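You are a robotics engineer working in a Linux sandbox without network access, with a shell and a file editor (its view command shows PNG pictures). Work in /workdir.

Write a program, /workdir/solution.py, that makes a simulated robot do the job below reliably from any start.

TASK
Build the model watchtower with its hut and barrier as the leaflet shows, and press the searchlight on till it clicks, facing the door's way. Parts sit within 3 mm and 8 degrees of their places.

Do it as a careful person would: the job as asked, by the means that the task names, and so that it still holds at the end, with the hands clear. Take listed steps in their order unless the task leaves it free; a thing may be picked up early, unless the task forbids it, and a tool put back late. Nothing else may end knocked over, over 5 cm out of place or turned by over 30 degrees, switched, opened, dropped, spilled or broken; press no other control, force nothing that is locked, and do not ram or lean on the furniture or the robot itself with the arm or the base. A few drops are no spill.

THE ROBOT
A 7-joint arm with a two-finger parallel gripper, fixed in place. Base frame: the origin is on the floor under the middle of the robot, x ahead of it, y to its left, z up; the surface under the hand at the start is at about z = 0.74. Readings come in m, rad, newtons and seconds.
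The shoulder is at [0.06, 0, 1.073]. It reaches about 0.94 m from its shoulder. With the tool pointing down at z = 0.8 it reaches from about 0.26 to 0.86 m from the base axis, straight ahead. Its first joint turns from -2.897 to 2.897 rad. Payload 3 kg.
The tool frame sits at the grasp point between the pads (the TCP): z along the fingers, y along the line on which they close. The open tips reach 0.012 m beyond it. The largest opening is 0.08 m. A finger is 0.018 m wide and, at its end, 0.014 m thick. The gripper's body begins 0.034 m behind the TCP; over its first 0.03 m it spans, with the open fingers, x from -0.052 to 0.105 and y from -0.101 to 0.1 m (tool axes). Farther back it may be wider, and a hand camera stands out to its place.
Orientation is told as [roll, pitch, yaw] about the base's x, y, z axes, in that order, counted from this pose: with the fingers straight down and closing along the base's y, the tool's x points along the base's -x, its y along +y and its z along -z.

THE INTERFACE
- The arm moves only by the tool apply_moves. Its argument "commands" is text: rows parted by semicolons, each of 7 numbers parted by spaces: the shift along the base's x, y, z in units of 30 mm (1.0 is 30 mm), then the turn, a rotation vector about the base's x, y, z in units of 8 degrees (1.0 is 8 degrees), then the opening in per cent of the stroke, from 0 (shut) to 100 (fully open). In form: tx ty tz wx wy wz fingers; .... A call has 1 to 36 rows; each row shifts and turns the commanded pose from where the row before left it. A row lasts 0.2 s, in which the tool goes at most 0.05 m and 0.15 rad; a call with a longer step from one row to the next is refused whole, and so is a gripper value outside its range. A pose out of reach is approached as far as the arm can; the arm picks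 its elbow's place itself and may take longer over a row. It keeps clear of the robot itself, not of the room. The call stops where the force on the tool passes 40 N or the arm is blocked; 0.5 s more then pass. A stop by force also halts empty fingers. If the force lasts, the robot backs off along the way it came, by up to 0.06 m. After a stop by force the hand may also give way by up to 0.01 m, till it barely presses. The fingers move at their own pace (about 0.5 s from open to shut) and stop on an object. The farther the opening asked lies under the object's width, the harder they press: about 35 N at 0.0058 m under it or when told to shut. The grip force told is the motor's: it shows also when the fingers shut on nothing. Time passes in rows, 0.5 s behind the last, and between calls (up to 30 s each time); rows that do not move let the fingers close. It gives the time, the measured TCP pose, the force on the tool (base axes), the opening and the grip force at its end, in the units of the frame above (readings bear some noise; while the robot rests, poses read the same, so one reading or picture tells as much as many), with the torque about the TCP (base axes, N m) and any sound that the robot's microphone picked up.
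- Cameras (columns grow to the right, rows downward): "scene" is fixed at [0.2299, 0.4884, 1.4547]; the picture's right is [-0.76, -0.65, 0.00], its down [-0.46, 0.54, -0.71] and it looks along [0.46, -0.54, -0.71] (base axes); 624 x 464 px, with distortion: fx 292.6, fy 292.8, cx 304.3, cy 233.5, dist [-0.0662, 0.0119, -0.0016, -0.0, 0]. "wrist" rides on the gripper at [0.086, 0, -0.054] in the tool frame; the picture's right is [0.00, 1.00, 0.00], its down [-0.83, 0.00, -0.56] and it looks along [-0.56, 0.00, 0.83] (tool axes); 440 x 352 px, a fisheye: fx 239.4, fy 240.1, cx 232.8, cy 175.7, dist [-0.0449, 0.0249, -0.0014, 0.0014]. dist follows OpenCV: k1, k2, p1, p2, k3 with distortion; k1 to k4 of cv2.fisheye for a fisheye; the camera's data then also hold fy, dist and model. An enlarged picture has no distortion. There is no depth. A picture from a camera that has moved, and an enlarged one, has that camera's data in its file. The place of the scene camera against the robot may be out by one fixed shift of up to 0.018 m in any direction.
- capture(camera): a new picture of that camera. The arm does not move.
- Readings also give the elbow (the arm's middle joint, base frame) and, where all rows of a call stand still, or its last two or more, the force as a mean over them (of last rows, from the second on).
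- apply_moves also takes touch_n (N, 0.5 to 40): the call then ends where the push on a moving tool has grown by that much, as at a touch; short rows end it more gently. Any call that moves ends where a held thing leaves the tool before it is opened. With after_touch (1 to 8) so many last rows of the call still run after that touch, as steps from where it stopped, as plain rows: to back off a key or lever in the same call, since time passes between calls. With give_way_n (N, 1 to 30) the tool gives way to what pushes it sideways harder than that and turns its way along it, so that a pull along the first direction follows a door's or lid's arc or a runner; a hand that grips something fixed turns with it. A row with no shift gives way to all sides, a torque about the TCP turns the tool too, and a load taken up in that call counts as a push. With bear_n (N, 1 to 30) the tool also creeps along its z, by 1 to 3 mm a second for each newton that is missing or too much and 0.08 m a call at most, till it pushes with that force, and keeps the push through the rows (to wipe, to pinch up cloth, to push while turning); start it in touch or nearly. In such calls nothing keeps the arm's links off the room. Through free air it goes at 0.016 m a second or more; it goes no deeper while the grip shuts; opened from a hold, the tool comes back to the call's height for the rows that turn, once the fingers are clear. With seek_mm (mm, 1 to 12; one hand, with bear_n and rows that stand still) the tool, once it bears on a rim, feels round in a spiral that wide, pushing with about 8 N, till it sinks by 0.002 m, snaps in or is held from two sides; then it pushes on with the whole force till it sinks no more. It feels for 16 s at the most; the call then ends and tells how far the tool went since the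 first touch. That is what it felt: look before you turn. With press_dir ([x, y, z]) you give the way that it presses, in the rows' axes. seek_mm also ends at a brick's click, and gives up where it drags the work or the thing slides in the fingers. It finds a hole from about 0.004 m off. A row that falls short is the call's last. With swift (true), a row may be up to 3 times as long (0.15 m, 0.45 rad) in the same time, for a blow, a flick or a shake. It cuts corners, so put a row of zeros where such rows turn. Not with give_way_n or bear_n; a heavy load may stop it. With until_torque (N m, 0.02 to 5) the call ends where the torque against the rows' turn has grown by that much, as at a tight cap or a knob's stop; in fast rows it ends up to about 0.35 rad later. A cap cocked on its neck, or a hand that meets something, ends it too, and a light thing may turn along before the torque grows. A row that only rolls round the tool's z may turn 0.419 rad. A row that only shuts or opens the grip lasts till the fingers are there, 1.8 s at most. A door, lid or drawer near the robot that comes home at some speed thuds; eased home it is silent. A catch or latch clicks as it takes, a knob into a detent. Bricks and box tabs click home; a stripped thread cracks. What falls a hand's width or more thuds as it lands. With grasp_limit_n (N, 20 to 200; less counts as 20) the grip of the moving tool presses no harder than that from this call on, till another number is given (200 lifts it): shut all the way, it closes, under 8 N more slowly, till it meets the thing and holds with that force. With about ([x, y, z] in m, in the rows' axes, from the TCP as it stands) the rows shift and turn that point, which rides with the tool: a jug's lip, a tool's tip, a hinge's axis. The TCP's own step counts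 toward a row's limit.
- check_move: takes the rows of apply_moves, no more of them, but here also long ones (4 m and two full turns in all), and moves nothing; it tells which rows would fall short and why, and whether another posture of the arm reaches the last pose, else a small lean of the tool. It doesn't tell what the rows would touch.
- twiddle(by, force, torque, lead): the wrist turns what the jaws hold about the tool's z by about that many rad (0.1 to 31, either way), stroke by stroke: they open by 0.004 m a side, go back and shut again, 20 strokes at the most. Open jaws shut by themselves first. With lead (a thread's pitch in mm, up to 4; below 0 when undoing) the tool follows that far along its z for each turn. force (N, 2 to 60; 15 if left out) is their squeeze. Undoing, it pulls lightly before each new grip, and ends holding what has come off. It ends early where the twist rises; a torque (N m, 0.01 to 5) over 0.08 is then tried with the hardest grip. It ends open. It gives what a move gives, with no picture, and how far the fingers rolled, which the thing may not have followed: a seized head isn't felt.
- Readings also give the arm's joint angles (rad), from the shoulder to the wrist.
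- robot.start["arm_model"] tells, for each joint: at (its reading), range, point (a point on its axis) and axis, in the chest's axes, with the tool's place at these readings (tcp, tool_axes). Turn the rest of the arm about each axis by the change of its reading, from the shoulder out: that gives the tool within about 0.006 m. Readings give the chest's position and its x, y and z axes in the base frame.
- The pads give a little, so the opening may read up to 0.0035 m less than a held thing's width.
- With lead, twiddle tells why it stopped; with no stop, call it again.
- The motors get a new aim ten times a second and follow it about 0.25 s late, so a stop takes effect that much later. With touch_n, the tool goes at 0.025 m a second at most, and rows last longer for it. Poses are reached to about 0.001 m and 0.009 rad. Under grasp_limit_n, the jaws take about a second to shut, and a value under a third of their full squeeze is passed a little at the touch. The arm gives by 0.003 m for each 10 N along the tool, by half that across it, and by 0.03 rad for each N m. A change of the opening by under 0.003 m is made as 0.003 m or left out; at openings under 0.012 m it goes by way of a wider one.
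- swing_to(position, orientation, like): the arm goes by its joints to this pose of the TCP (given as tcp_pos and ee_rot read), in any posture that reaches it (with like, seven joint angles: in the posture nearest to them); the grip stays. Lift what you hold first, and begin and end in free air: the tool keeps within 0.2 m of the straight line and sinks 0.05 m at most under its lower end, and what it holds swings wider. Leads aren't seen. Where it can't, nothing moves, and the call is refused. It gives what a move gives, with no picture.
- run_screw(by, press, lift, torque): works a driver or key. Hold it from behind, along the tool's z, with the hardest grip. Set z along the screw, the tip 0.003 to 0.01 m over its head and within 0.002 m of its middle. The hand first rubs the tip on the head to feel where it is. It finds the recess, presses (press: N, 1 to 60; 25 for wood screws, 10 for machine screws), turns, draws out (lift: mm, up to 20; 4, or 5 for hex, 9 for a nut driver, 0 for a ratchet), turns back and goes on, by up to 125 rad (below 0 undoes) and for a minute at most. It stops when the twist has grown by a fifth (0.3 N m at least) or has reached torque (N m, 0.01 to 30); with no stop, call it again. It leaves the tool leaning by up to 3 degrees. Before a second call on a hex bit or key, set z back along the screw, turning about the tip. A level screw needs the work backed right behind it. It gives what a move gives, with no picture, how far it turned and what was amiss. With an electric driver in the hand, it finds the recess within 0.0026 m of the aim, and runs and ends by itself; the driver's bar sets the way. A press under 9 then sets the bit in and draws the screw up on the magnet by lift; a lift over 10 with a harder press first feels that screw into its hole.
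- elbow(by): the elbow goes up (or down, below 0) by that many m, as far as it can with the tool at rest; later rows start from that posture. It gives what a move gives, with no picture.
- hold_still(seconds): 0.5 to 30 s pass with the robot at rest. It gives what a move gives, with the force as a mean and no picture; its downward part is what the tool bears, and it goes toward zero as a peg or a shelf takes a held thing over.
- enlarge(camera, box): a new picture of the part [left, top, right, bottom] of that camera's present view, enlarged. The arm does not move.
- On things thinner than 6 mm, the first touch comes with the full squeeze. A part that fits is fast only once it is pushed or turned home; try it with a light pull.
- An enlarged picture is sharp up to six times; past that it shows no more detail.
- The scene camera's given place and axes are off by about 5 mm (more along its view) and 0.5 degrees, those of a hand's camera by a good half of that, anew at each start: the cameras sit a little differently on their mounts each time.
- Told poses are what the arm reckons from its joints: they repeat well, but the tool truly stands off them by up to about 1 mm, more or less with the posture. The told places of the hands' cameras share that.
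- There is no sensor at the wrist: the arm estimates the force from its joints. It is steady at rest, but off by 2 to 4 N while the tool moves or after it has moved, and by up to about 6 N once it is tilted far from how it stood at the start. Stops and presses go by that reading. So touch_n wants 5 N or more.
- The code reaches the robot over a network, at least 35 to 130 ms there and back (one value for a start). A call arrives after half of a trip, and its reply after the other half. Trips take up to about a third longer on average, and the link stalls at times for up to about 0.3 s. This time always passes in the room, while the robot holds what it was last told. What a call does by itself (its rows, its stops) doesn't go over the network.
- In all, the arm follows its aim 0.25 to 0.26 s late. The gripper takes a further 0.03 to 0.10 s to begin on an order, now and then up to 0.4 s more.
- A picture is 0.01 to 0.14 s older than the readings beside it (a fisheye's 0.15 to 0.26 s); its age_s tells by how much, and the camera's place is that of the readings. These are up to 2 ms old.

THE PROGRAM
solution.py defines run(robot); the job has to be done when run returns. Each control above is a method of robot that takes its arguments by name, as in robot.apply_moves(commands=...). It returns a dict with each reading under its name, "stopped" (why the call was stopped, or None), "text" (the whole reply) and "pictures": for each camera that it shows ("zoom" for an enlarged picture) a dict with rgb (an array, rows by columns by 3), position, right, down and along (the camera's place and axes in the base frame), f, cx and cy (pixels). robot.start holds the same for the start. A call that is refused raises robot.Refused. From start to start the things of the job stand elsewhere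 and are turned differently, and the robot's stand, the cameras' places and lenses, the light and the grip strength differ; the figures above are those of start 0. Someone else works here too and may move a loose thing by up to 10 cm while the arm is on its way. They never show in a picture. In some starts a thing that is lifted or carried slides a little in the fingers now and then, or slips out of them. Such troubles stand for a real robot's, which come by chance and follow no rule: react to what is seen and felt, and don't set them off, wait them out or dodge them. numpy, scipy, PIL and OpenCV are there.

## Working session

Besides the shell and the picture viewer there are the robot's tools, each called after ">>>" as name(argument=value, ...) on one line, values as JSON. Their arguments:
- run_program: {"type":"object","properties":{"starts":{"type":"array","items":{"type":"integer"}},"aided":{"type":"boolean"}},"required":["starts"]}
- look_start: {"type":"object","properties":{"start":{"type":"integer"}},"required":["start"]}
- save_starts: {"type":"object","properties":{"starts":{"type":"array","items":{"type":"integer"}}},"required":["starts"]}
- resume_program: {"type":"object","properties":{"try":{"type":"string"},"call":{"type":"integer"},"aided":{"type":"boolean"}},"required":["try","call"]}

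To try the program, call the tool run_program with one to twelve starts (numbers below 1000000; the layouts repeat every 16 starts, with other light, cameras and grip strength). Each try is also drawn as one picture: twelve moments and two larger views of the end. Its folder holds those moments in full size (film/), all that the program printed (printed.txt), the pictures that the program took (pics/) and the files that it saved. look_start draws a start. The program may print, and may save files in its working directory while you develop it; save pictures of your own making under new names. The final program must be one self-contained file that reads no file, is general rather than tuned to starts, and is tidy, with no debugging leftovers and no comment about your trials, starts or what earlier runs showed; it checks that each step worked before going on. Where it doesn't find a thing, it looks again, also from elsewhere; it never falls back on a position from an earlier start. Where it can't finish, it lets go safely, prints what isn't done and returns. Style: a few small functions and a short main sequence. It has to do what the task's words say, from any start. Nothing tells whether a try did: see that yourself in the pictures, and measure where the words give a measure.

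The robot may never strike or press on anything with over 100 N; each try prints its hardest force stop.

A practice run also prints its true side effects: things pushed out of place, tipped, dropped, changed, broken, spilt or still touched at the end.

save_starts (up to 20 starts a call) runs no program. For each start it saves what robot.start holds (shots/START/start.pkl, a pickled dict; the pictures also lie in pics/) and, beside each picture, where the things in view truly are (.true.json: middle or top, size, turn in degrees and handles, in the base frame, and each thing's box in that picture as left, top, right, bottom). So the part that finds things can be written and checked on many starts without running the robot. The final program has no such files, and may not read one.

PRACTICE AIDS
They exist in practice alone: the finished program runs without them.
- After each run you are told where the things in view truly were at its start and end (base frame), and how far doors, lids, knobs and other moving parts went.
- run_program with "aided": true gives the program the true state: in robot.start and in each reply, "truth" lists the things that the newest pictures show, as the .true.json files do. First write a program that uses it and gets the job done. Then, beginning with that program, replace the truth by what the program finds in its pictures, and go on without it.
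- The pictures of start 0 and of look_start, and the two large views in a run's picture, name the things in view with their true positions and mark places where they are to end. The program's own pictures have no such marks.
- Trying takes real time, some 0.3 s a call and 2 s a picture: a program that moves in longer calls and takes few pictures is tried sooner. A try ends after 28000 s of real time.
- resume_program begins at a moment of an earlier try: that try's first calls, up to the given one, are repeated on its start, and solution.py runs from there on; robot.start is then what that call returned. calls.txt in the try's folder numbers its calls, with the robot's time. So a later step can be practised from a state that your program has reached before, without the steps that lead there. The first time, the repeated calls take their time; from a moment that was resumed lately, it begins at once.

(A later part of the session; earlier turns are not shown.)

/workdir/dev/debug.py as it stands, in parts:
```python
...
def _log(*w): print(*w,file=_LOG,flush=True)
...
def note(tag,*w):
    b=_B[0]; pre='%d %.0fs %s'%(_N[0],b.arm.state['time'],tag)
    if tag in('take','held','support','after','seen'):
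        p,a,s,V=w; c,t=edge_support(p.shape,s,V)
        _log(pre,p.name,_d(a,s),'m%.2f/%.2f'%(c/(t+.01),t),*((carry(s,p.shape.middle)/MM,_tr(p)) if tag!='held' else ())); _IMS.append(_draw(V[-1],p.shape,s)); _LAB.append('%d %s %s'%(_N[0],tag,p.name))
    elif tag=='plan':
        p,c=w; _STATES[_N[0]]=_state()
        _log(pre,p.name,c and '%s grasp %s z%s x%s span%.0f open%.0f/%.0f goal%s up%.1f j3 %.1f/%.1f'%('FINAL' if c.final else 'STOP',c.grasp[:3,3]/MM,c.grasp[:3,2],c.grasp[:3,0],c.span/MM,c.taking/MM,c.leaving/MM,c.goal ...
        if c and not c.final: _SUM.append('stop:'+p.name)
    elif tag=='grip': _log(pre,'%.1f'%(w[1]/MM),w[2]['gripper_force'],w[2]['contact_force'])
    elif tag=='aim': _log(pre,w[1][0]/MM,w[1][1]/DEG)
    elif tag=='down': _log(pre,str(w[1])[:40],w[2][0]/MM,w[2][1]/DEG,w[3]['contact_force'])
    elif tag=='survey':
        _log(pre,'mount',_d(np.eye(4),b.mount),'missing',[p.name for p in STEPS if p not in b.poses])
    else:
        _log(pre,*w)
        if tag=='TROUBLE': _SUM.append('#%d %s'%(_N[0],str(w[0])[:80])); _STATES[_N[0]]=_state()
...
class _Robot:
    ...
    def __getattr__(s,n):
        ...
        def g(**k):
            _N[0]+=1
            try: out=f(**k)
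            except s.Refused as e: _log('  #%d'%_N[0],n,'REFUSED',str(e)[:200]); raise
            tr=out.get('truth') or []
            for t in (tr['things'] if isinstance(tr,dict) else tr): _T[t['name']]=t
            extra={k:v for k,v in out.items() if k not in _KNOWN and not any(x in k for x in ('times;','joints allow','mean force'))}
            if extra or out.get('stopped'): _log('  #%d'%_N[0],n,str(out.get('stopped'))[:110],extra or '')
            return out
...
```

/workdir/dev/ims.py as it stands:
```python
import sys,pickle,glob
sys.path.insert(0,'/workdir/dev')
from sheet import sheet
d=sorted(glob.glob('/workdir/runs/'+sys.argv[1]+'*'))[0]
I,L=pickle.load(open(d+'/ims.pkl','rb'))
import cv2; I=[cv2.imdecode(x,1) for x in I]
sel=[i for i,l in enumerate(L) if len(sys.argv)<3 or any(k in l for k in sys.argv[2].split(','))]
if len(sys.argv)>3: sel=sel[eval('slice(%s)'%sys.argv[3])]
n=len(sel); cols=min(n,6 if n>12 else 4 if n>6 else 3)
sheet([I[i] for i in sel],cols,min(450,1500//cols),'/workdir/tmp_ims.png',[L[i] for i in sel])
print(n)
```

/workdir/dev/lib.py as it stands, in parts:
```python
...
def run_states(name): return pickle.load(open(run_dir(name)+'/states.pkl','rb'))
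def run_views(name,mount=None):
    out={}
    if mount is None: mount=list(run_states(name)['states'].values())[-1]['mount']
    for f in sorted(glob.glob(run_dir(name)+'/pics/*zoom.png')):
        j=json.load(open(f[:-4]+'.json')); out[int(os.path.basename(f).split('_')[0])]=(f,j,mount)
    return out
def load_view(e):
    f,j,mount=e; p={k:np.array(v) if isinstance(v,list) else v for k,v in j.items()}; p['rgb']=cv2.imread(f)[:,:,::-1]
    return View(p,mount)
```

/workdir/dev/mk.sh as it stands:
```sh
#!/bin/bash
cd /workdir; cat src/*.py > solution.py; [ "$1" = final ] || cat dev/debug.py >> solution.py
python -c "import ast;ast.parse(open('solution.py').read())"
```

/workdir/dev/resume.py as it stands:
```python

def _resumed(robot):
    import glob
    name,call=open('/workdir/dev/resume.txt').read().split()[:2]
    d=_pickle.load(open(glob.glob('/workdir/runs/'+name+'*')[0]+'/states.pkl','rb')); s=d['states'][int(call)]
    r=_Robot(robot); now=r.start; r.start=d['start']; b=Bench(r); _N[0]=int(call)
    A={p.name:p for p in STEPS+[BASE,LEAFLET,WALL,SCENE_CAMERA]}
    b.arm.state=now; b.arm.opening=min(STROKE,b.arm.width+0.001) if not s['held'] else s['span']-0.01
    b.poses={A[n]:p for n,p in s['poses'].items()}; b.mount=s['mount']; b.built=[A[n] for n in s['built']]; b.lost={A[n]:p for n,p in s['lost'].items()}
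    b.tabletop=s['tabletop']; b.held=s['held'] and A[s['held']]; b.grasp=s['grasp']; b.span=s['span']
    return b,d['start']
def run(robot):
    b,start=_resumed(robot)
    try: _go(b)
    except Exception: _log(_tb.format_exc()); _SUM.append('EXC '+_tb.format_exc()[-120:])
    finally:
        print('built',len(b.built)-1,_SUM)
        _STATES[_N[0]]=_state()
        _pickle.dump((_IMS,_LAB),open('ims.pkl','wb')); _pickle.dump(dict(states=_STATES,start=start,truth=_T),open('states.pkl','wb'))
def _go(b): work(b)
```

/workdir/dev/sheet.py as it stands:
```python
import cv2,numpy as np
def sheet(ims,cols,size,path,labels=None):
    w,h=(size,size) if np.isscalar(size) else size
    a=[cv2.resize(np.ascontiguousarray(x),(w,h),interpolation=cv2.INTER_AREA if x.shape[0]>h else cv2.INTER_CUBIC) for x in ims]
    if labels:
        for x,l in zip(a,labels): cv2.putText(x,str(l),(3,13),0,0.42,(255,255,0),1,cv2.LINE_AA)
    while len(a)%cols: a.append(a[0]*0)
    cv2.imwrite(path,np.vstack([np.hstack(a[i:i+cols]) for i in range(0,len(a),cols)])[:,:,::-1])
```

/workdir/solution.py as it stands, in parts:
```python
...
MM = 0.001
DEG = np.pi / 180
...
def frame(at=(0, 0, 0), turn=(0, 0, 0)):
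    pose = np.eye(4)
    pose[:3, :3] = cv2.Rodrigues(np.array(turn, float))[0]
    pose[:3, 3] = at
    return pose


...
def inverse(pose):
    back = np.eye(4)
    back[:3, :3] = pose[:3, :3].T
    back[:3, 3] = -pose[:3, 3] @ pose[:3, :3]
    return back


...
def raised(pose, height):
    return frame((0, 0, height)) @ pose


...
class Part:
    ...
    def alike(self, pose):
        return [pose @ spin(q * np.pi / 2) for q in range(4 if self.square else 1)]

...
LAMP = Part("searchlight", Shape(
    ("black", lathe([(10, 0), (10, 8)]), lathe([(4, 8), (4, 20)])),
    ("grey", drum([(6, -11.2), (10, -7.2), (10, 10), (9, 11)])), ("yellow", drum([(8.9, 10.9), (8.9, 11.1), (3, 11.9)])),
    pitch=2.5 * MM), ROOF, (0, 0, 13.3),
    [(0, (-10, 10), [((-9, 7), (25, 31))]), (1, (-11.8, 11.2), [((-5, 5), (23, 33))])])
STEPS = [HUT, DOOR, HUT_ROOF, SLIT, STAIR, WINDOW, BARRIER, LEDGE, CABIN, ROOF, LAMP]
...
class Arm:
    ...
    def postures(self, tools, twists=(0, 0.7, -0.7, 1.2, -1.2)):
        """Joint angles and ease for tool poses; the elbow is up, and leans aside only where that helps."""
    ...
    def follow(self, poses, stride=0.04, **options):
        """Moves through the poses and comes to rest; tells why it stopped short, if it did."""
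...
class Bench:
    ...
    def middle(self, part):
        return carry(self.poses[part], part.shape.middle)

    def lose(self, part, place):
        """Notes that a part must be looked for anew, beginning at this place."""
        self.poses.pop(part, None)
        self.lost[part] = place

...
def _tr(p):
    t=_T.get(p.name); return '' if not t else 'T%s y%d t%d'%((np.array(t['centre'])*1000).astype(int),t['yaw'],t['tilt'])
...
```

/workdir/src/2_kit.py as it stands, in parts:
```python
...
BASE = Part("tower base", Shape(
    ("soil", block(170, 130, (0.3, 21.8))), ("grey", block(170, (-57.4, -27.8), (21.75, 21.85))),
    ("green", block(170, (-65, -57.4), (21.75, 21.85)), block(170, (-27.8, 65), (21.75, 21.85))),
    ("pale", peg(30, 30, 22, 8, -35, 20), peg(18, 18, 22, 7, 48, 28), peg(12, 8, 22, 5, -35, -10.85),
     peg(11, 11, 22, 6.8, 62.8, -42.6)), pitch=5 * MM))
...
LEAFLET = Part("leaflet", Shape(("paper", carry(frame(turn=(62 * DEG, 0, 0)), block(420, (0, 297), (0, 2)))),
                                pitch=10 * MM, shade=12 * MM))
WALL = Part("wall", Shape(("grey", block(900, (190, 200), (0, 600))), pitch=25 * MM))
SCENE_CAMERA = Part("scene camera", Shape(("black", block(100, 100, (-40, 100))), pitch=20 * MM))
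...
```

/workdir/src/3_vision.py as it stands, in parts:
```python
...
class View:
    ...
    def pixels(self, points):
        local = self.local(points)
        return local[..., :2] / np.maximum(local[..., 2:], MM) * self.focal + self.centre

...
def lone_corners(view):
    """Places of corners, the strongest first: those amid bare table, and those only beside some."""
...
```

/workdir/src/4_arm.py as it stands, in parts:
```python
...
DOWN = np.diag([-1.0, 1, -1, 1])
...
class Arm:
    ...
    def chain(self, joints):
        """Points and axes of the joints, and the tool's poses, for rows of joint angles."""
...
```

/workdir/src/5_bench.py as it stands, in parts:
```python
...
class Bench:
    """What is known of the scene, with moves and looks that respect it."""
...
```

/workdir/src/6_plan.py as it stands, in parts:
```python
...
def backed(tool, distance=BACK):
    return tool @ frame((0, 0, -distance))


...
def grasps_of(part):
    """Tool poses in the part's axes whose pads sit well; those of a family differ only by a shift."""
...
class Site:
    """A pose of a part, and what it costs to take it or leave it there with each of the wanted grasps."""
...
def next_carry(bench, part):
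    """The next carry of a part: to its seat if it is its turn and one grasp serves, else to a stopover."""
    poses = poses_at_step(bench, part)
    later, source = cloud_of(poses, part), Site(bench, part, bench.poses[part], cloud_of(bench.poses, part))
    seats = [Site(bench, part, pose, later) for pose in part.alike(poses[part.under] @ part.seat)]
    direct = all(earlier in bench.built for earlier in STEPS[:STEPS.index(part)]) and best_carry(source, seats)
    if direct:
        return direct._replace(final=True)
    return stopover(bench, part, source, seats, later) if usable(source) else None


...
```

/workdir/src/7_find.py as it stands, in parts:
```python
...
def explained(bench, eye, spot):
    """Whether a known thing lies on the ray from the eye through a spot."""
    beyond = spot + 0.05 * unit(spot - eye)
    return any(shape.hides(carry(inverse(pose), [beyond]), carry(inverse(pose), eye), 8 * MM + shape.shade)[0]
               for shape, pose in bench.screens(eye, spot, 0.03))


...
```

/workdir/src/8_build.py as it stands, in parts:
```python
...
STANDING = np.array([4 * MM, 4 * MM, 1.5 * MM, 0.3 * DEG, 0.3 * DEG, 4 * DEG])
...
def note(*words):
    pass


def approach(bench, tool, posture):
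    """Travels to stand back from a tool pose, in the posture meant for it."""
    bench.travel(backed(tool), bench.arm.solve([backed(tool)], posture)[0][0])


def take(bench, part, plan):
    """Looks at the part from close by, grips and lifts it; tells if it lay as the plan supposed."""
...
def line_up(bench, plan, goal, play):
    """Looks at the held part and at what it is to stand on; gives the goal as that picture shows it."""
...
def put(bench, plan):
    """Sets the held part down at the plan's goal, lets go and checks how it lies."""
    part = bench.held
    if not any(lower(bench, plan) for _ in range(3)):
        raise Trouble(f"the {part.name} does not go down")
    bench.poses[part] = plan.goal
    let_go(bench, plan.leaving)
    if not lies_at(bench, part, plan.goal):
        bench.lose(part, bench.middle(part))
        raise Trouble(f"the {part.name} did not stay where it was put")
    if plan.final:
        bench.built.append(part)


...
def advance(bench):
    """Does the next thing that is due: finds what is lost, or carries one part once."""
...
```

View /workdir/tmp_ims.png

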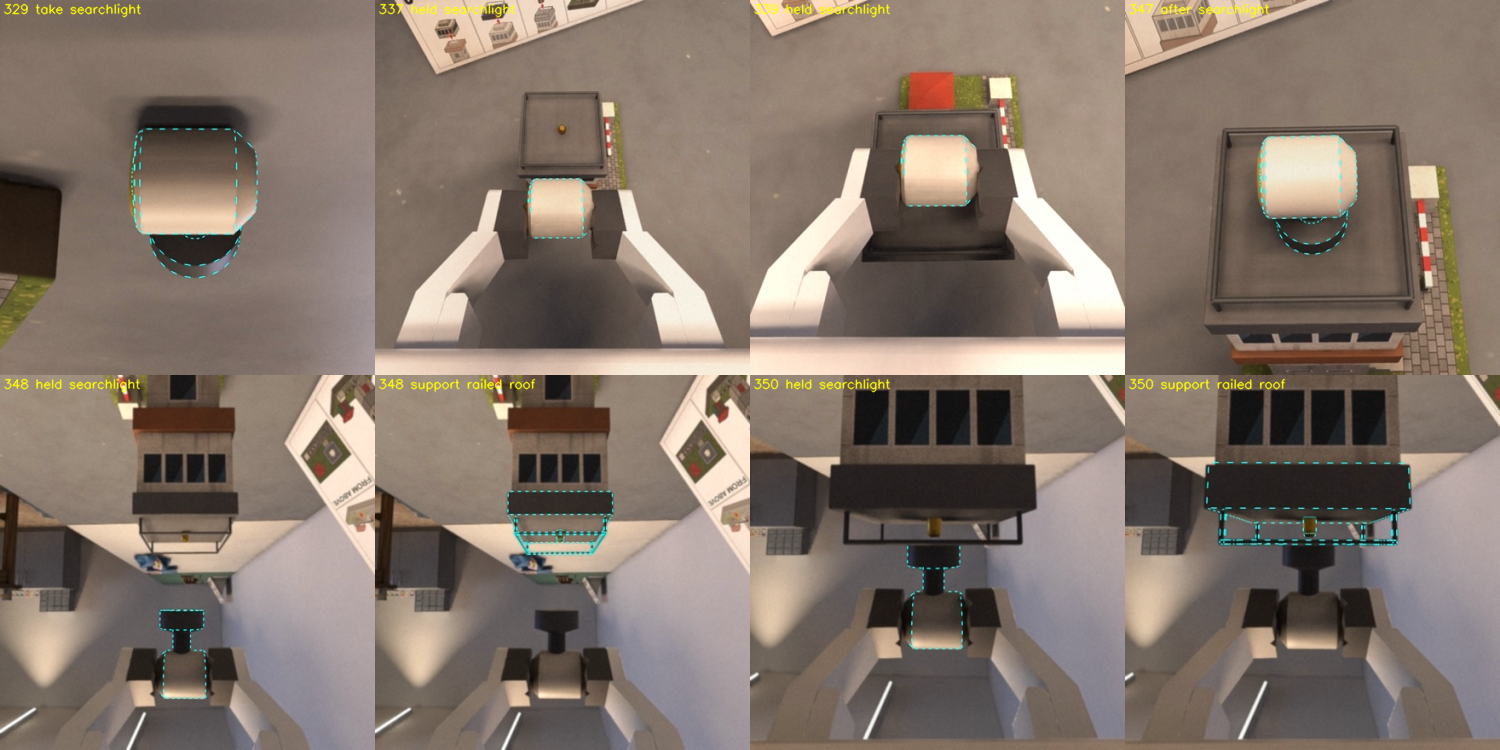

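```bash
cd /workdir && cat > dev/ed.py <<'E'
def sub(p,a,b):
    p='/workdir/src/'+p; s=open(p).read(); assert a in s,(p,a); open(p,'w').write(s.replace(a,b))
def between(p,a,b,new):
    p='/workdir/src/'+p; s=open(p).read(); i=s.index(a); j=s.index(b,i) if b else len(s); open(p,'w').write(s[:i]+new+s[j:])
E
python - <<'E'
import sys; sys.path.insert(0,'/workdir/dev')
from ed import *
sub('8_build.py','''    if plan.final:
        bench.built.append(part)''','''    if plan.final:
        bench.poses[part] = bench.poses[part.under] @ part.seat
        bench.built.append(part)''')
sub('6_plan.py','''    seats = [Site(bench, part, pose, later) for pose in part.alike(poses[part.under] @ part.seat)]''','''    fit_to_press = part is not LAMP or grasps_of(part).tools[:, 2, 2] < -np.cos(25 * DEG)
    seats = [Site(bench, part, pose, later, fit_to_press) for pose in part.alike(poses[part.under] @ part.seat)]''')
E
sed -i "s/if extra or out.get('stopped'): _log('  #%d'%_N\[0\],n,str(out.get('stopped'))\[:110\],extra or '')/extra={k:v for k,v in extra.items() if 'stop' not in k}; st=str(out.get('stopped'))\n            if extra or st!='None' and 'as was asked' not in st: _log('  #%d'%_N[0],n,st[:90],extra or '')/; s/_log(pre,str(w\[1\])\[:40\],/_log(pre,'T' if 'asked' in str(w[1]) else str(w[1])[:40],/" dev/debug.py
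cat > dev/x_probe.py <<'E'
def _go(b):
    arm=b.arm; part=LAMP
    for p in STEPS[:-1]: b.poses[p]=b.poses[p.under]@p.seat
    advance(b)
    plan=next_carry(b,part); note('plan',part,plan); take(b,part,plan); g0=b.grasp
    hover=part.peg_height+3*MM
    approach(b, raised(plan.goal, hover) @ b.grasp, plan.postures[1])
    goal=line_up(b,plan,plan.goal,STANDING)
    above = raised(goal, hover + 8 * MM) @ b.grasp
    arm.follow([backed(above, 0.02), above, raised(above, -8 * MM)], stride=5 * MM, touch_n=12)
    goal=line_up(b,plan,goal,STANDING/3)
    for dx,dy in [(0,3),(0,-3),(3,0),(-3,0),(0,2),(0,-2),(2,0),(-2,0),(0,1),(0,-1),(1,0),(-1,0),(0,0)]:
        tool=goal@frame((dx*MM,dy*MM,0))@b.grasp
        arm.follow([raised(tool,hover-1*MM)],stride=3*MM); arm.follow([raised(tool,hover-1*MM)])
        st=arm.follow([raised(tool,-2*MM)],stride=1*MM,touch_n=7)
        _log('probe',dx,dy,bool(st),(inverse(goal)@arm.tool@inverse(b.grasp))[:3,3]/MM,arm.state['contact_force'])
        if arm.tool[2,3]-tool[2,3]<2*MM: break
        arm.follow([raised(arm.tool,hover-(arm.tool[2,3]-tool[2,3]))],stride=3*MM)
    else:
        goal=line_up(b,plan,goal,STANDING/3); tool=goal@b.grasp; arm.follow([raised(tool,hover-1*MM)])
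        for k in range(20):
            arm.follow([raised(arm.tool,-1*MM)]); s=arm.robot.hold_still(seconds=0.5)
            _log('step',(inverse(goal)@arm.tool@inverse(b.grasp))[:3,3]/MM,s['contact_force'])
            if s['contact_force'][2]>28: break
    line_up(b,plan,goal,STANDING/3)
E
echo "014_start21 324" > dev/resume.txt; dev/mk.sh; cat dev/resume.py dev/x_probe.py >> solution.py
```

```text
(no output)
```

>>> resume_program(try="014_start21", call=324, aided=true)

```text
start 21: the program ran to its end; ended at 628 s after 32 calls; force stops 0; side effects: none; picture: runs/015_start21/film.png
truly, at the start (base frame, m): tower base middle [0.598, 0.182, 0.755], turned -24.0 degrees; door storey middle [0.661, -0.003, 0.77], turned 12.0 degrees; slit storey middle [0.423, 0.261, 0.763], turned -128.0 degrees; window storey middle [0.618, -0.113, 0.766], turned -104.0 degrees; tower ledge middle [0.598, 0.387, 0.751], turned -57.0 degrees; lookout cabin middle [0.563, 0.498, 0.762], turned 91.0 degrees; railed roof middle [0.524, -0.099, 0.752], turned 80.0 degrees; door stair middle [0.572, 0.313, 0.749], turned -117.0 degrees; sentry hut middle [0.801, 0.426, 0.764], turned 103.0 degrees; pointed roof middle [0.57, -0.013, 0.751], turned 52.0 degrees; striped barrier middle [0.759, 0.137, 0.752], turned -96.0 degrees; searchlight middle [0.665, 0.06, 0.75], turned -73.0 degrees
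truly, at the end (base frame, m): tower base middle [0.598, 0.182, 0.755], turned -24.0 degrees; door storey middle [0.574, 0.215, 0.792], turned -24.0 degrees; slit storey middle [0.574, 0.215, 0.837], turned -113.0 degrees; window storey middle [0.574, 0.216, 0.878], turned -113.0 degrees; tower ledge middle [0.575, 0.216, 0.908], turned -113.0 degrees; lookout cabin middle [0.575, 0.215, 0.933], turned 67.0 degrees; railed roof middle [0.575, 0.215, 0.959], turned 157.0 degrees; door stair middle [0.56, 0.183, 0.771], turned -23.0 degrees; sentry hut middle [0.653, 0.189, 0.786], turned -24.0 degrees; pointed roof middle [0.653, 0.189, 0.815], turned -24.0 degrees; striped barrier middle [0.613, 0.13, 0.774], turned -23.0 degrees; searchlight middle [0.51, 0.035, 0.75], turned -92.0 degrees; leaflet middle [0.926, 0.13, 0.873], turned -89.0 degrees
built 10 ['stop:searchlight', 'EXC  take\n    raise Trouble(f"the {part.name} is not where it was")\n<run_path>.Trouble: the searchlight is not where it was\n']
```

```bash
cd /workdir && cut -c1-170 runs/015_start21/log.txt; python dev/ims.py 015
```

```text
326 576s plan searchlight STOP grasp [ 9.  -0.3 35. ] z[-0.9  0.  -0.5] x[-0.5  0.   0.9] span23 open39/39 goal[575.5 -15.7 740. ] up1.0 j3 0.0/0.0 cpu5
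332 588s take searchlight [-0.6 -0.4  0.3] [-0.1  0.5  0.5] m0.86/0.22 [664.8  60.1 750.1] T[665  60 750] y-73 t90
335 594s grip -0.7 36.6 [1.8, 1.7, 2.4]
342 606s held searchlight [0.5 0.1 1.5] [ 0.  -0.3  0. ] m0.85/0.09
344 610s held searchlight [ 0.8 -0.2  0.7] [ 0.1 -0.4  0. ] m0.89/0.09
344 610s aim [-0.2 -0.1 -1.6] [ 0.1  0.6 -0.2]
345 612s down T [ 0.8 -0.2  2.2] [ 0.1  0.1 -0.4] [0.9, 2.0, 2.1]
349 617s after searchlight [-0.   0.5  1.2] [ 0.3 -0.6 -0.1] m0.79/0.22 [575.2 -15.7 760.2] T[575 -16 759] y-2 t0
349 617s plan searchlight FINAL grasp [ 0.  -0.3 27.5] z[-0.2  0.  -1. ] x[ 1.  -0.  -0.2] span23 open39/39 goal[574.5 215.5 960.3] up1.0 j3 0.0/-0.0 cpu7
356 628s take searchlight [ 2.4 -2.4 -0.1] [ 0.  0. -0.] m0.04/0.24 [577.8 -18.5 758.9] T[510  35 750] y-123 t90
Traceback (most recent call last):
  File "solution.py", line 1452, in run
    try: _go(b)
         ~~~^^^
  File "solution.py", line 1463, in _go
    plan=next_carry(b,part); note('plan',part,plan); take(b,part,plan); g0=b.grasp
                                                     ~~~~^^^^^^^^^^^^^
  File "solution.py", line 1208, in take
    raise Trouble(f"the {part.name} is not where it was")
<run_path>.Trouble: the searchlight is not where it was

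5
```

View /workdir/tmp_ims.png

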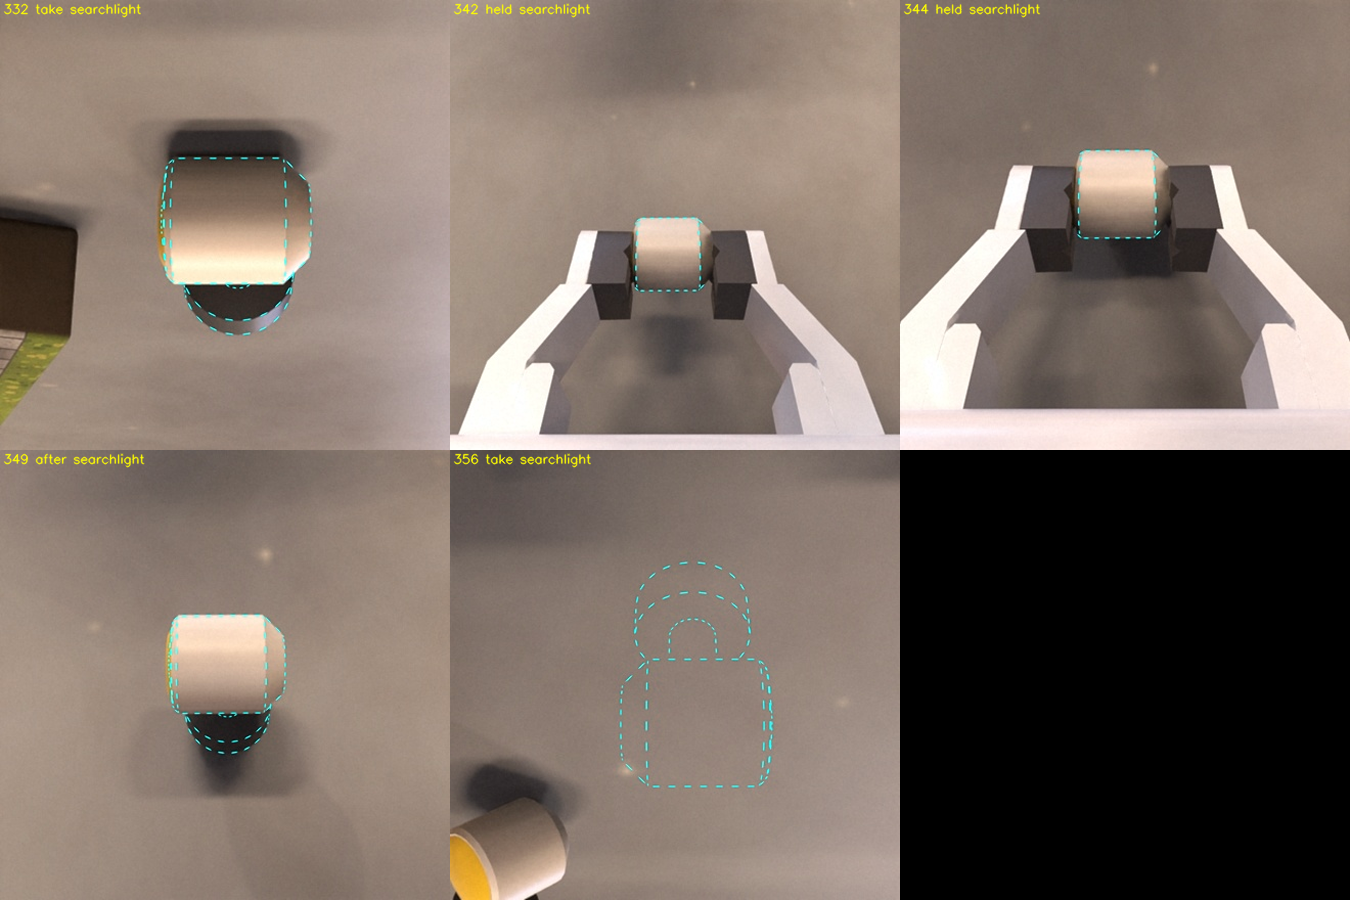

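```bash
cd /workdir && tail -12 runs/015_start21/calls.txt; ls runs/015_start21/film; python - <<'E'
import sys; sys.path.insert(0,'dev')
from lib import *
fs=sorted(glob.glob('runs/015_start21/film/*'))
ims=[cv2.imread(f)[:,:,::-1] for f in fs]
print([i.shape for i in ims][:2])
sheet(ims[6:12],3,(500,375),'/workdir/tmp_ims.png',[os.path.basename(f) for f in fs[6:12]])
E
```

```text
345 612.0 s apply_moves
346 613.0 s apply_moves
347 615.4 s apply_moves
348 616.6 s apply_moves
349 616.7 s enlarge
350 618.1 s apply_moves
351 619.9 s apply_moves
352 622.1 s swing_to
353 624.4 s swing_to
354 626.6 s swing_to
355 627.8 s apply_moves
356 628.0 s enlarge
00_0s.png
01_22s.png
02_54s.png
03_85s.png
04_115s.png
05_149s.png
06_198s.png
07_249s.png
08_318s.png
09_396s.png
10_516s.png
11_628s.png
[(400, 640, 3), (400, 640, 3)]
```

View /workdir/tmp_ims.png

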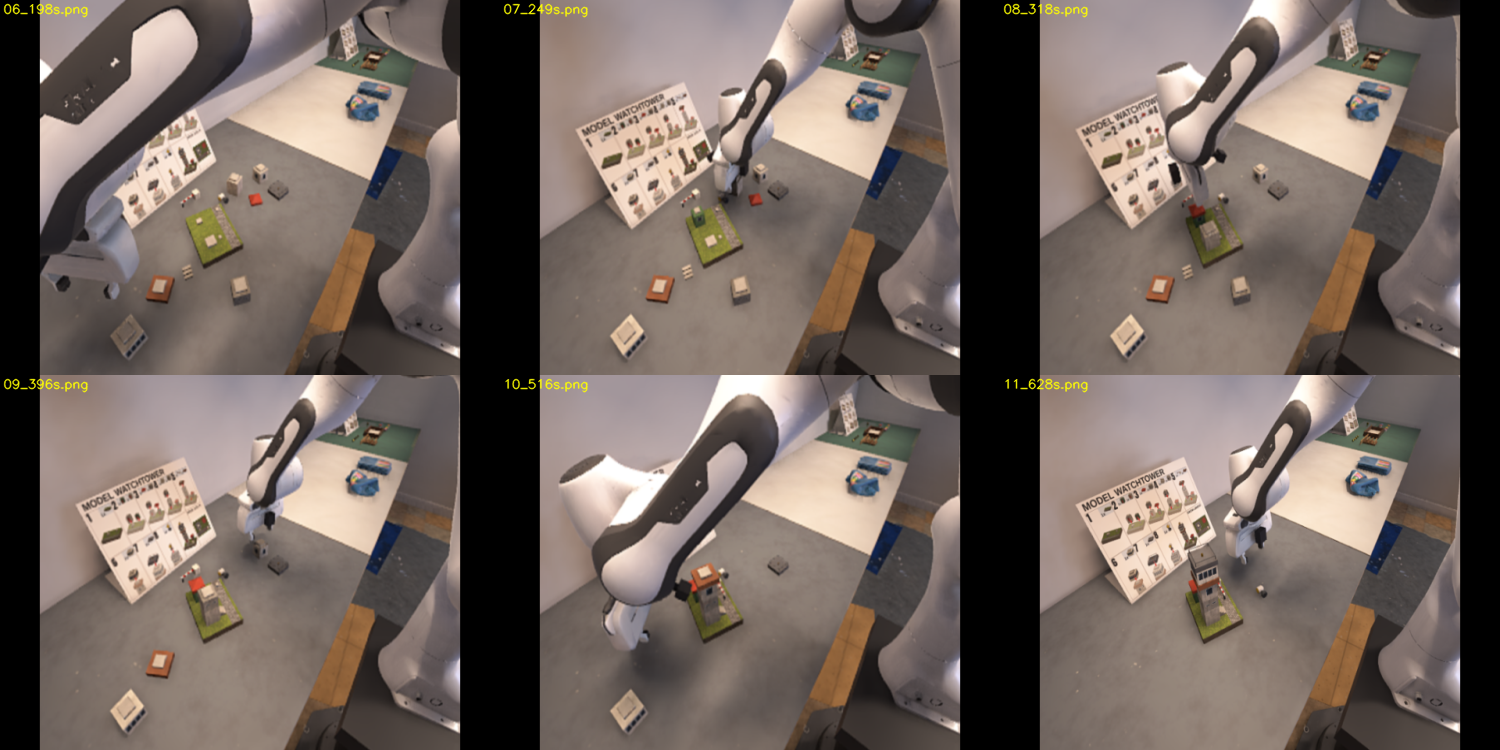

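```bash
cd /workdir && cat > dev/x_when.py <<'E'
def _go(b):
    arm=b.arm; part=LAMP; R=arm.robot
    class W:
        start=R.start; Refused=R.Refused
        def __getattr__(s,n):
            def g(**k):
                o=getattr(R,n)(**k); R.capture(camera='scene'); _log(n,o['time'],np.array(o['tcp_pos'])*1000,_tr(LAMP)); return o
            return g
    arm.robot=W()
    plan=next_carry(b,part); note('plan',part,plan); take(b,part,plan)
E
echo "015_start21 349" > dev/resume.txt; dev/mk.sh; cat dev/resume.py dev/x_when.py >> solution.py
```

```text
(no output)
```

>>> resume_program(try="015_start21", call=349, aided=true)

```text
start 21: the program ran to its end; ended at 630 s after 14 calls; force stops 0; side effects: none; picture: runs/016_start21/film.png
truly, at the start (base frame, m): tower base middle [0.598, 0.182, 0.755], turned -24.0 degrees; door storey middle [0.661, -0.003, 0.77], turned 12.0 degrees; slit storey middle [0.423, 0.261, 0.763], turned -128.0 degrees; window storey middle [0.618, -0.113, 0.766], turned -104.0 degrees; tower ledge middle [0.598, 0.387, 0.751], turned -57.0 degrees; lookout cabin middle [0.563, 0.498, 0.762], turned 91.0 degrees; railed roof middle [0.524, -0.099, 0.752], turned 80.0 degrees; door stair middle [0.572, 0.313, 0.749], turned -117.0 degrees; sentry hut middle [0.801, 0.426, 0.764], turned 103.0 degrees; pointed roof middle [0.57, -0.013, 0.751], turned 52.0 degrees; striped barrier middle [0.759, 0.137, 0.752], turned -96.0 degrees; searchlight middle [0.665, 0.06, 0.75], turned -73.0 degrees
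truly, at the end (base frame, m): tower base middle [0.598, 0.182, 0.755], turned -24.0 degrees; door storey middle [0.574, 0.215, 0.792], turned -24.0 degrees; slit storey middle [0.574, 0.215, 0.837], turned -113.0 degrees; window storey middle [0.574, 0.216, 0.878], turned -113.0 degrees; tower ledge middle [0.575, 0.216, 0.908], turned -113.0 degrees; lookout cabin middle [0.575, 0.215, 0.933], turned 67.0 degrees; railed roof middle [0.575, 0.215, 0.959], turned 157.0 degrees; door stair middle [0.56, 0.183, 0.771], turned -23.0 degrees; sentry hut middle [0.653, 0.189, 0.786], turned -24.0 degrees; pointed roof middle [0.653, 0.189, 0.815], turned -24.0 degrees; striped barrier middle [0.613, 0.13, 0.774], turned -23.0 degrees; searchlight middle [0.511, 0.039, 0.75], turned -87.0 degrees; leaflet middle [0.926, 0.13, 0.873], turned -89.0 degrees
built 10 ["EXC _pos'])*1000,_tr(LAMP)); return o\n                                                           ~^^^^^^^^\nKeyError: 'time'\n"]
```

```bash
cd /workdir && cut -c1-170 runs/016_start21/log.txt | head -16
```

```text
349 617s plan searchlight FINAL grasp [ 0.  -0.3 27.5] z[-0.2  0.  -1. ] x[ 1.  -0.  -0.2] span23 open39/39 goal[574.5 215.5 960.3] up1.0 j3 0.0/-0.0 cpu2
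  #351 capture None {'taken': ''}
apply_moves 618.6 [634.5 -19.4 804.6] T[575 -16 759] y-2 t0
  #353 capture None {'taken': ''}
apply_moves 620.6 [636.7 -19.5 883.1] T[575 -16 759] y-2 t0
  #355 capture None {'taken': ''}
swing_to 623.0 [683.4 -53.2 872.9] T[575 -16 759] y-2 t0
  #357 capture None {'taken': ''}
swing_to 625.4 [665.4 -49.5 870.6] T[575 -16 759] y-2 t0
  #359 capture None {'taken': ''}
swing_to 627.7 [586.5 -16.6 873.4] T[575 -16 759] y-2 t0
  #361 capture None {'taken': ''}
apply_moves 629.1 [585.  -16.2 826.5] T[511  39 750] y-87 t90
  #363 capture None {'taken': ''}
Traceback (most recent call last):
  File "solution.py", line 1452, in run
```

```bash
cd /workdir && python - <<'E'
s=open('dev/x_probe.py').read()
s=s.replace('''    advance(b)
    plan=next_carry(b,part); note('plan',part,plan); take(b,part,plan); g0=b.grasp
''','''    b.lose(LAMP,b.middle(LAMP)); advance(b)
    plan=next_carry(b,part); note('plan',part,plan); take(b,part,plan); g0=b.grasp
''')
open('dev/x_probe.py','w').write(s)
E
echo "015_start21 349" > dev/resume.txt; dev/mk.sh; cat dev/resume.py dev/x_probe.py >> solution.py
```

```text
(no output)
```

>>> resume_program(try="015_start21", call=356, aided=true)

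```text
start 21: the program ran to its end; ended at 833 s after 148 calls; force stops 0; side effects: tower lamp is still touched; picture: runs/017_start21/film.png
truly, at the start (base frame, m): tower base middle [0.598, 0.182, 0.755], turned -24.0 degrees; door storey middle [0.661, -0.003, 0.77], turned 12.0 degrees; slit storey middle [0.423, 0.261, 0.763], turned -128.0 degrees; window storey middle [0.618, -0.113, 0.766], turned -104.0 degrees; tower ledge middle [0.598, 0.387, 0.751], turned -57.0 degrees; lookout cabin middle [0.563, 0.498, 0.762], turned 91.0 degrees; railed roof middle [0.524, -0.099, 0.752], turned 80.0 degrees; door stair middle [0.572, 0.313, 0.749], turned -117.0 degrees; sentry hut middle [0.801, 0.426, 0.764], turned 103.0 degrees; pointed roof middle [0.57, -0.013, 0.751], turned 52.0 degrees; striped barrier middle [0.759, 0.137, 0.752], turned -96.0 degrees; searchlight middle [0.665, 0.06, 0.75], turned -73.0 degrees
truly, at the end (base frame, m): tower base middle [0.598, 0.183, 0.755], turned -24.0 degrees; door storey middle [0.574, 0.215, 0.792], turned -24.0 degrees; slit storey middle [0.574, 0.216, 0.837], turned -114.0 degrees; window storey middle [0.575, 0.216, 0.878], turned -113.0 degrees; tower ledge middle [0.575, 0.216, 0.908], turned -113.0 degrees; lookout cabin middle [0.575, 0.216, 0.933], turned 67.0 degrees; railed roof middle [0.575, 0.217, 0.959], turned 157.0 degrees; door stair middle [0.561, 0.183, 0.771], turned -23.0 degrees; sentry hut middle [0.653, 0.189, 0.786], turned -24.0 degrees; pointed roof middle [0.654, 0.189, 0.815], turned -24.0 degrees; striped barrier middle [0.613, 0.13, 0.774], turned -23.0 degrees; searchlight middle [0.575, 0.216, 0.979], turned -23.0 degrees; leaflet middle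 [0.926, 0.13, 0.873], turned -89.0 degrees
built 10 ['stop:searchlight']
```

```bash
cd /workdir && cut -c1-170 runs/017_start21/log.txt | head -60
```

```text
363 651s plan searchlight STOP grasp [ 9.  -0.3 36.5] z[-0.9  0.  -0.5] x[-0.5  0.   0.9] span23 open39/39 goal[575.5 -15.7 740. ] up1.0 j3 0.0/0.0 cpu8
369 664s take searchlight [-0.4 -0.2  0.5] [-0.1  0.7 -0.2] m0.85/0.22 [510.6  35.7 750.4] T[510  35 750] y-92 t90
372 670s grip -0.9 36.0 [2.2, 0.6, 3.2]
379 682s held searchlight [-0.1  0.8  0.4] [-0.2 -0.2  0. ] m0.85/0.10
381 686s held searchlight [0.9 0.3 0.6] [-0.1 -0.7  0. ] m0.85/0.11
381 686s aim [-0.3 -0.3 -0.4] [0.1 0.8 0.3]
382 688s down T [0.1 0.1 1.9] [-0.1 -0.   0.2] [0.5, 1.6, 2.6]
386 692s after searchlight [-0.4  0.4  1.2] [ 0.3 -0.6  0.3] m0.79/0.22 [574.9 -15.7 760.2] T[575 -17 759] y-1 t0
386 692s plan searchlight FINAL grasp [ 0.  -0.3 27.5] z[-0.2  0.  -1. ] x[ 1.  -0.  -0.2] span23 open39/39 goal[574.5 215.5 960.3] up1.0 j3 0.0/-0.0 cpu9
393 704s take searchlight [0.4 0.1 0.3] [ 0.  -0.   0.1] m0.82/0.25 [575.9 -16.  759.3] T[575 -17 759] y-1 t0
396 710s grip 0.2 39.0 [0.7, 1.8, 2.2]
400 715s held searchlight [0.5 1.  0.7] [-0.1  0.4 -0. ] m0.81/0.24
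400 715s support railed roof [ 0.5  0.4 -0.8] [0.2 0.  0.5] m0.61/0.99 [575.  215.9 957.9] T[575 215 959] y157 t0
402 719s held searchlight [ 0.  -0.1  0.2] [0.1 0.2 0. ] m0.84/0.24
402 719s support railed roof [-0.3  0.7 -0.1] [0. 0. 0.] m0.68/0.70 [574.7 216.5 957.8] T[575 215 959] y157 t0
probe 0 3 True [0.1 3.1 8.3] [-0.2, 0.7, 3.2]
probe 0 -3 True [-0.4 -2.8  8.4] [1.6, 1.0, 2.7]
probe 3 0 True [3.1 0.4 8.7] [2.8, 0.0, 2.8]
probe -3 0 True [-2.4  0.3  8.4] [1.4, 1.2, 2.0]
probe 0 2 True [0.2 1.9 8.6] [1.3, 0.5, 1.5]
probe 0 -2 True [ 0.8 -2.3  8.5] [1.3, 1.0, 1.5]
probe 2 0 True [2.1 0.2 7.5] [0.1, 0.9, 2.4]
probe -2 0 True [-1.5  0.3  8.6] [0.9, 0.8, 1.6]
probe 0 1 True [0.5 0.8 8.5] [0.7, 0.5, 1.2]
probe 0 -1 True [ 0.4 -1.1  8.7] [0.7, 1.1, 1.7]
probe 1 0 True [1.5 0.3 7.5] [2.0, 0.8, 3.1]
probe -1 0 True [-1.   0.8  8.3] [1.2, 0.5, 1.0]
probe 0 0 True [1.1 0.6 7.3] [0.3, 0.4, 2.6]
455 788s held searchlight [ 0.4 -0.3 -0.2] [-0.1 -0.6 -0.1] m0.80/0.24
455 788s support railed roof [-0.2  0.  -0.1] [ 0.   0.  -0.2] m0.69/0.70 [574.5 216.5 957.7] T[575 216 959] y157 t0
step [0.4 0.2 8.8] [1.1, 2.0, 1.3]
step [0.3 0.1 8.2] [1.1, 1.8, 2.4]
step [0.3 0.1 7.9] [1.0, 1.6, 3.6]
step [0.8 0.2 7.6] [1.0, 1.6, 5.3]
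step [1.  0.3 7.3] [0.7, 1.3, 6.2]
step [1.1 0.3 6.6] [0.4, 1.5, 7.0]
step [0.8 0.6 6.6] [0.7, 0.6, 8.5]
step [1.3 0.6 6.3] [-0.1, 1.0, 10.1]
step [1.  0.5 5.8] [1.1, 0.7, 11.6]
step [1.2 0.3 5.2] [0.5, 1.0, 12.2]
step [1.3 0.7 4.7] [-0.2, 0.2, 14.0]
step [1.4 0.4 4.7] [-0.2, 1.5, 14.7]
step [1.4 0.7 4.2] [-0.1, 0.3, 16.8]
step [1.3 0.7 3.9] [0.0, 0.3, 17.8]
  #485 apply_moves None {'heard': 'snap'}
step [1.2 0.7 0.7] [1.2, 0.7, 15.1]
step [1.2 0.7 0.7] [1.2, 0.6, 15.0]
step [1.3 0.7 0.6] [0.7, 0.8, 18.6]
step [1.4 0.8 0.6] [0.6, 0.5, 20.5]
step [1.5 1.  0.6] [0.1, 0.4, 22.6]
step [1.9 1.1 0.7] [-0.5, 0.2, 24.3]
497 831s held searchlight [-0.6  0.4  0.5] [0.3 0.7 0. ] m0.81/0.24
497 831s support railed roof [0.4 1.  0. ] [-0.   0.  -0.2] m0.66/0.57 [574.9 217.6 957.7] T[575 217 959] y157 t0
```

```bash
cd /workdir && cat >> dev/lib.py <<'E'
def bench_at(name,call=None):
    d=run_states(name); s=d['states'][call or max(d['states'])]
    class R: start=d['start']
    b=Bench(R); A={p.name:p for p in STEPS+[BASE,LEAFLET,WALL,SCENE_CAMERA]}
    b.poses={A[n]:p for n,p in s['poses'].items()}; b.mount=s['mount']; b.built=[A[n] for n in s['built']]; b.lost={A[n]:p for n,p in s['lost'].items()}
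    b.tabletop=s['tabletop']; b.held=s['held'] and A[s['held']]; b.grasp=s['grasp']; b.span=s['span']
    t=b.arm.chain(s['joints'][None])[2][0]
    b.arm.state=dict(b.arm.state,**{'joint angles':s['joints'],'tcp_pos':t[:3,3],'ee_rot':Rotation.from_matrix((t@DOWN)[:3,:3]).as_euler('xyz'),'gripper_width':s['span'] if s['held'] else .08})
    if s['held']: b.arm.opening=s['span']-.01
    return b
np.set_printoptions(suppress=True,linewidth=200,precision=2)
E
cat > dev/d1.py <<'E'
from lib import *
b=bench_at('014_start35'); V=run_views('014_start35'); ims=[];labs=[]
for n,e in V.items():
    if n>364:
        v=load_view(e); v.screens=[(p.shape,q) for p,q in b.poses.items()]; im=v.rgb.astype(np.uint8).copy()
        a,c=lone_corners(v)
        for S,col in((a,(0,255,0)),(c,(255,0,0))):
            for s in S:
                if not explained(b,v.eye,s): cv2.circle(im,tuple(v.pixels(s[None])[0].astype(int)),6,col,1)
        cv2.circle(im,tuple(v.pixels(np.array([[.797,.181,.75]]))[0].astype(int)),20,(255,255,0),1)
        ims.append(im); labs.append(n)
sheet(ims[:15],5,300,'/workdir/tmp_ims.png',labs); print(len(ims))
b=bench_at('014_start42',374); plan=None
S=run_states('014_start42')['states']; print(S[384]['joints'])
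E
python dev/d1.py
```

```text
24
[-0.91  0.83  0.8   1.99 -1.47  0.66  1.59]
```

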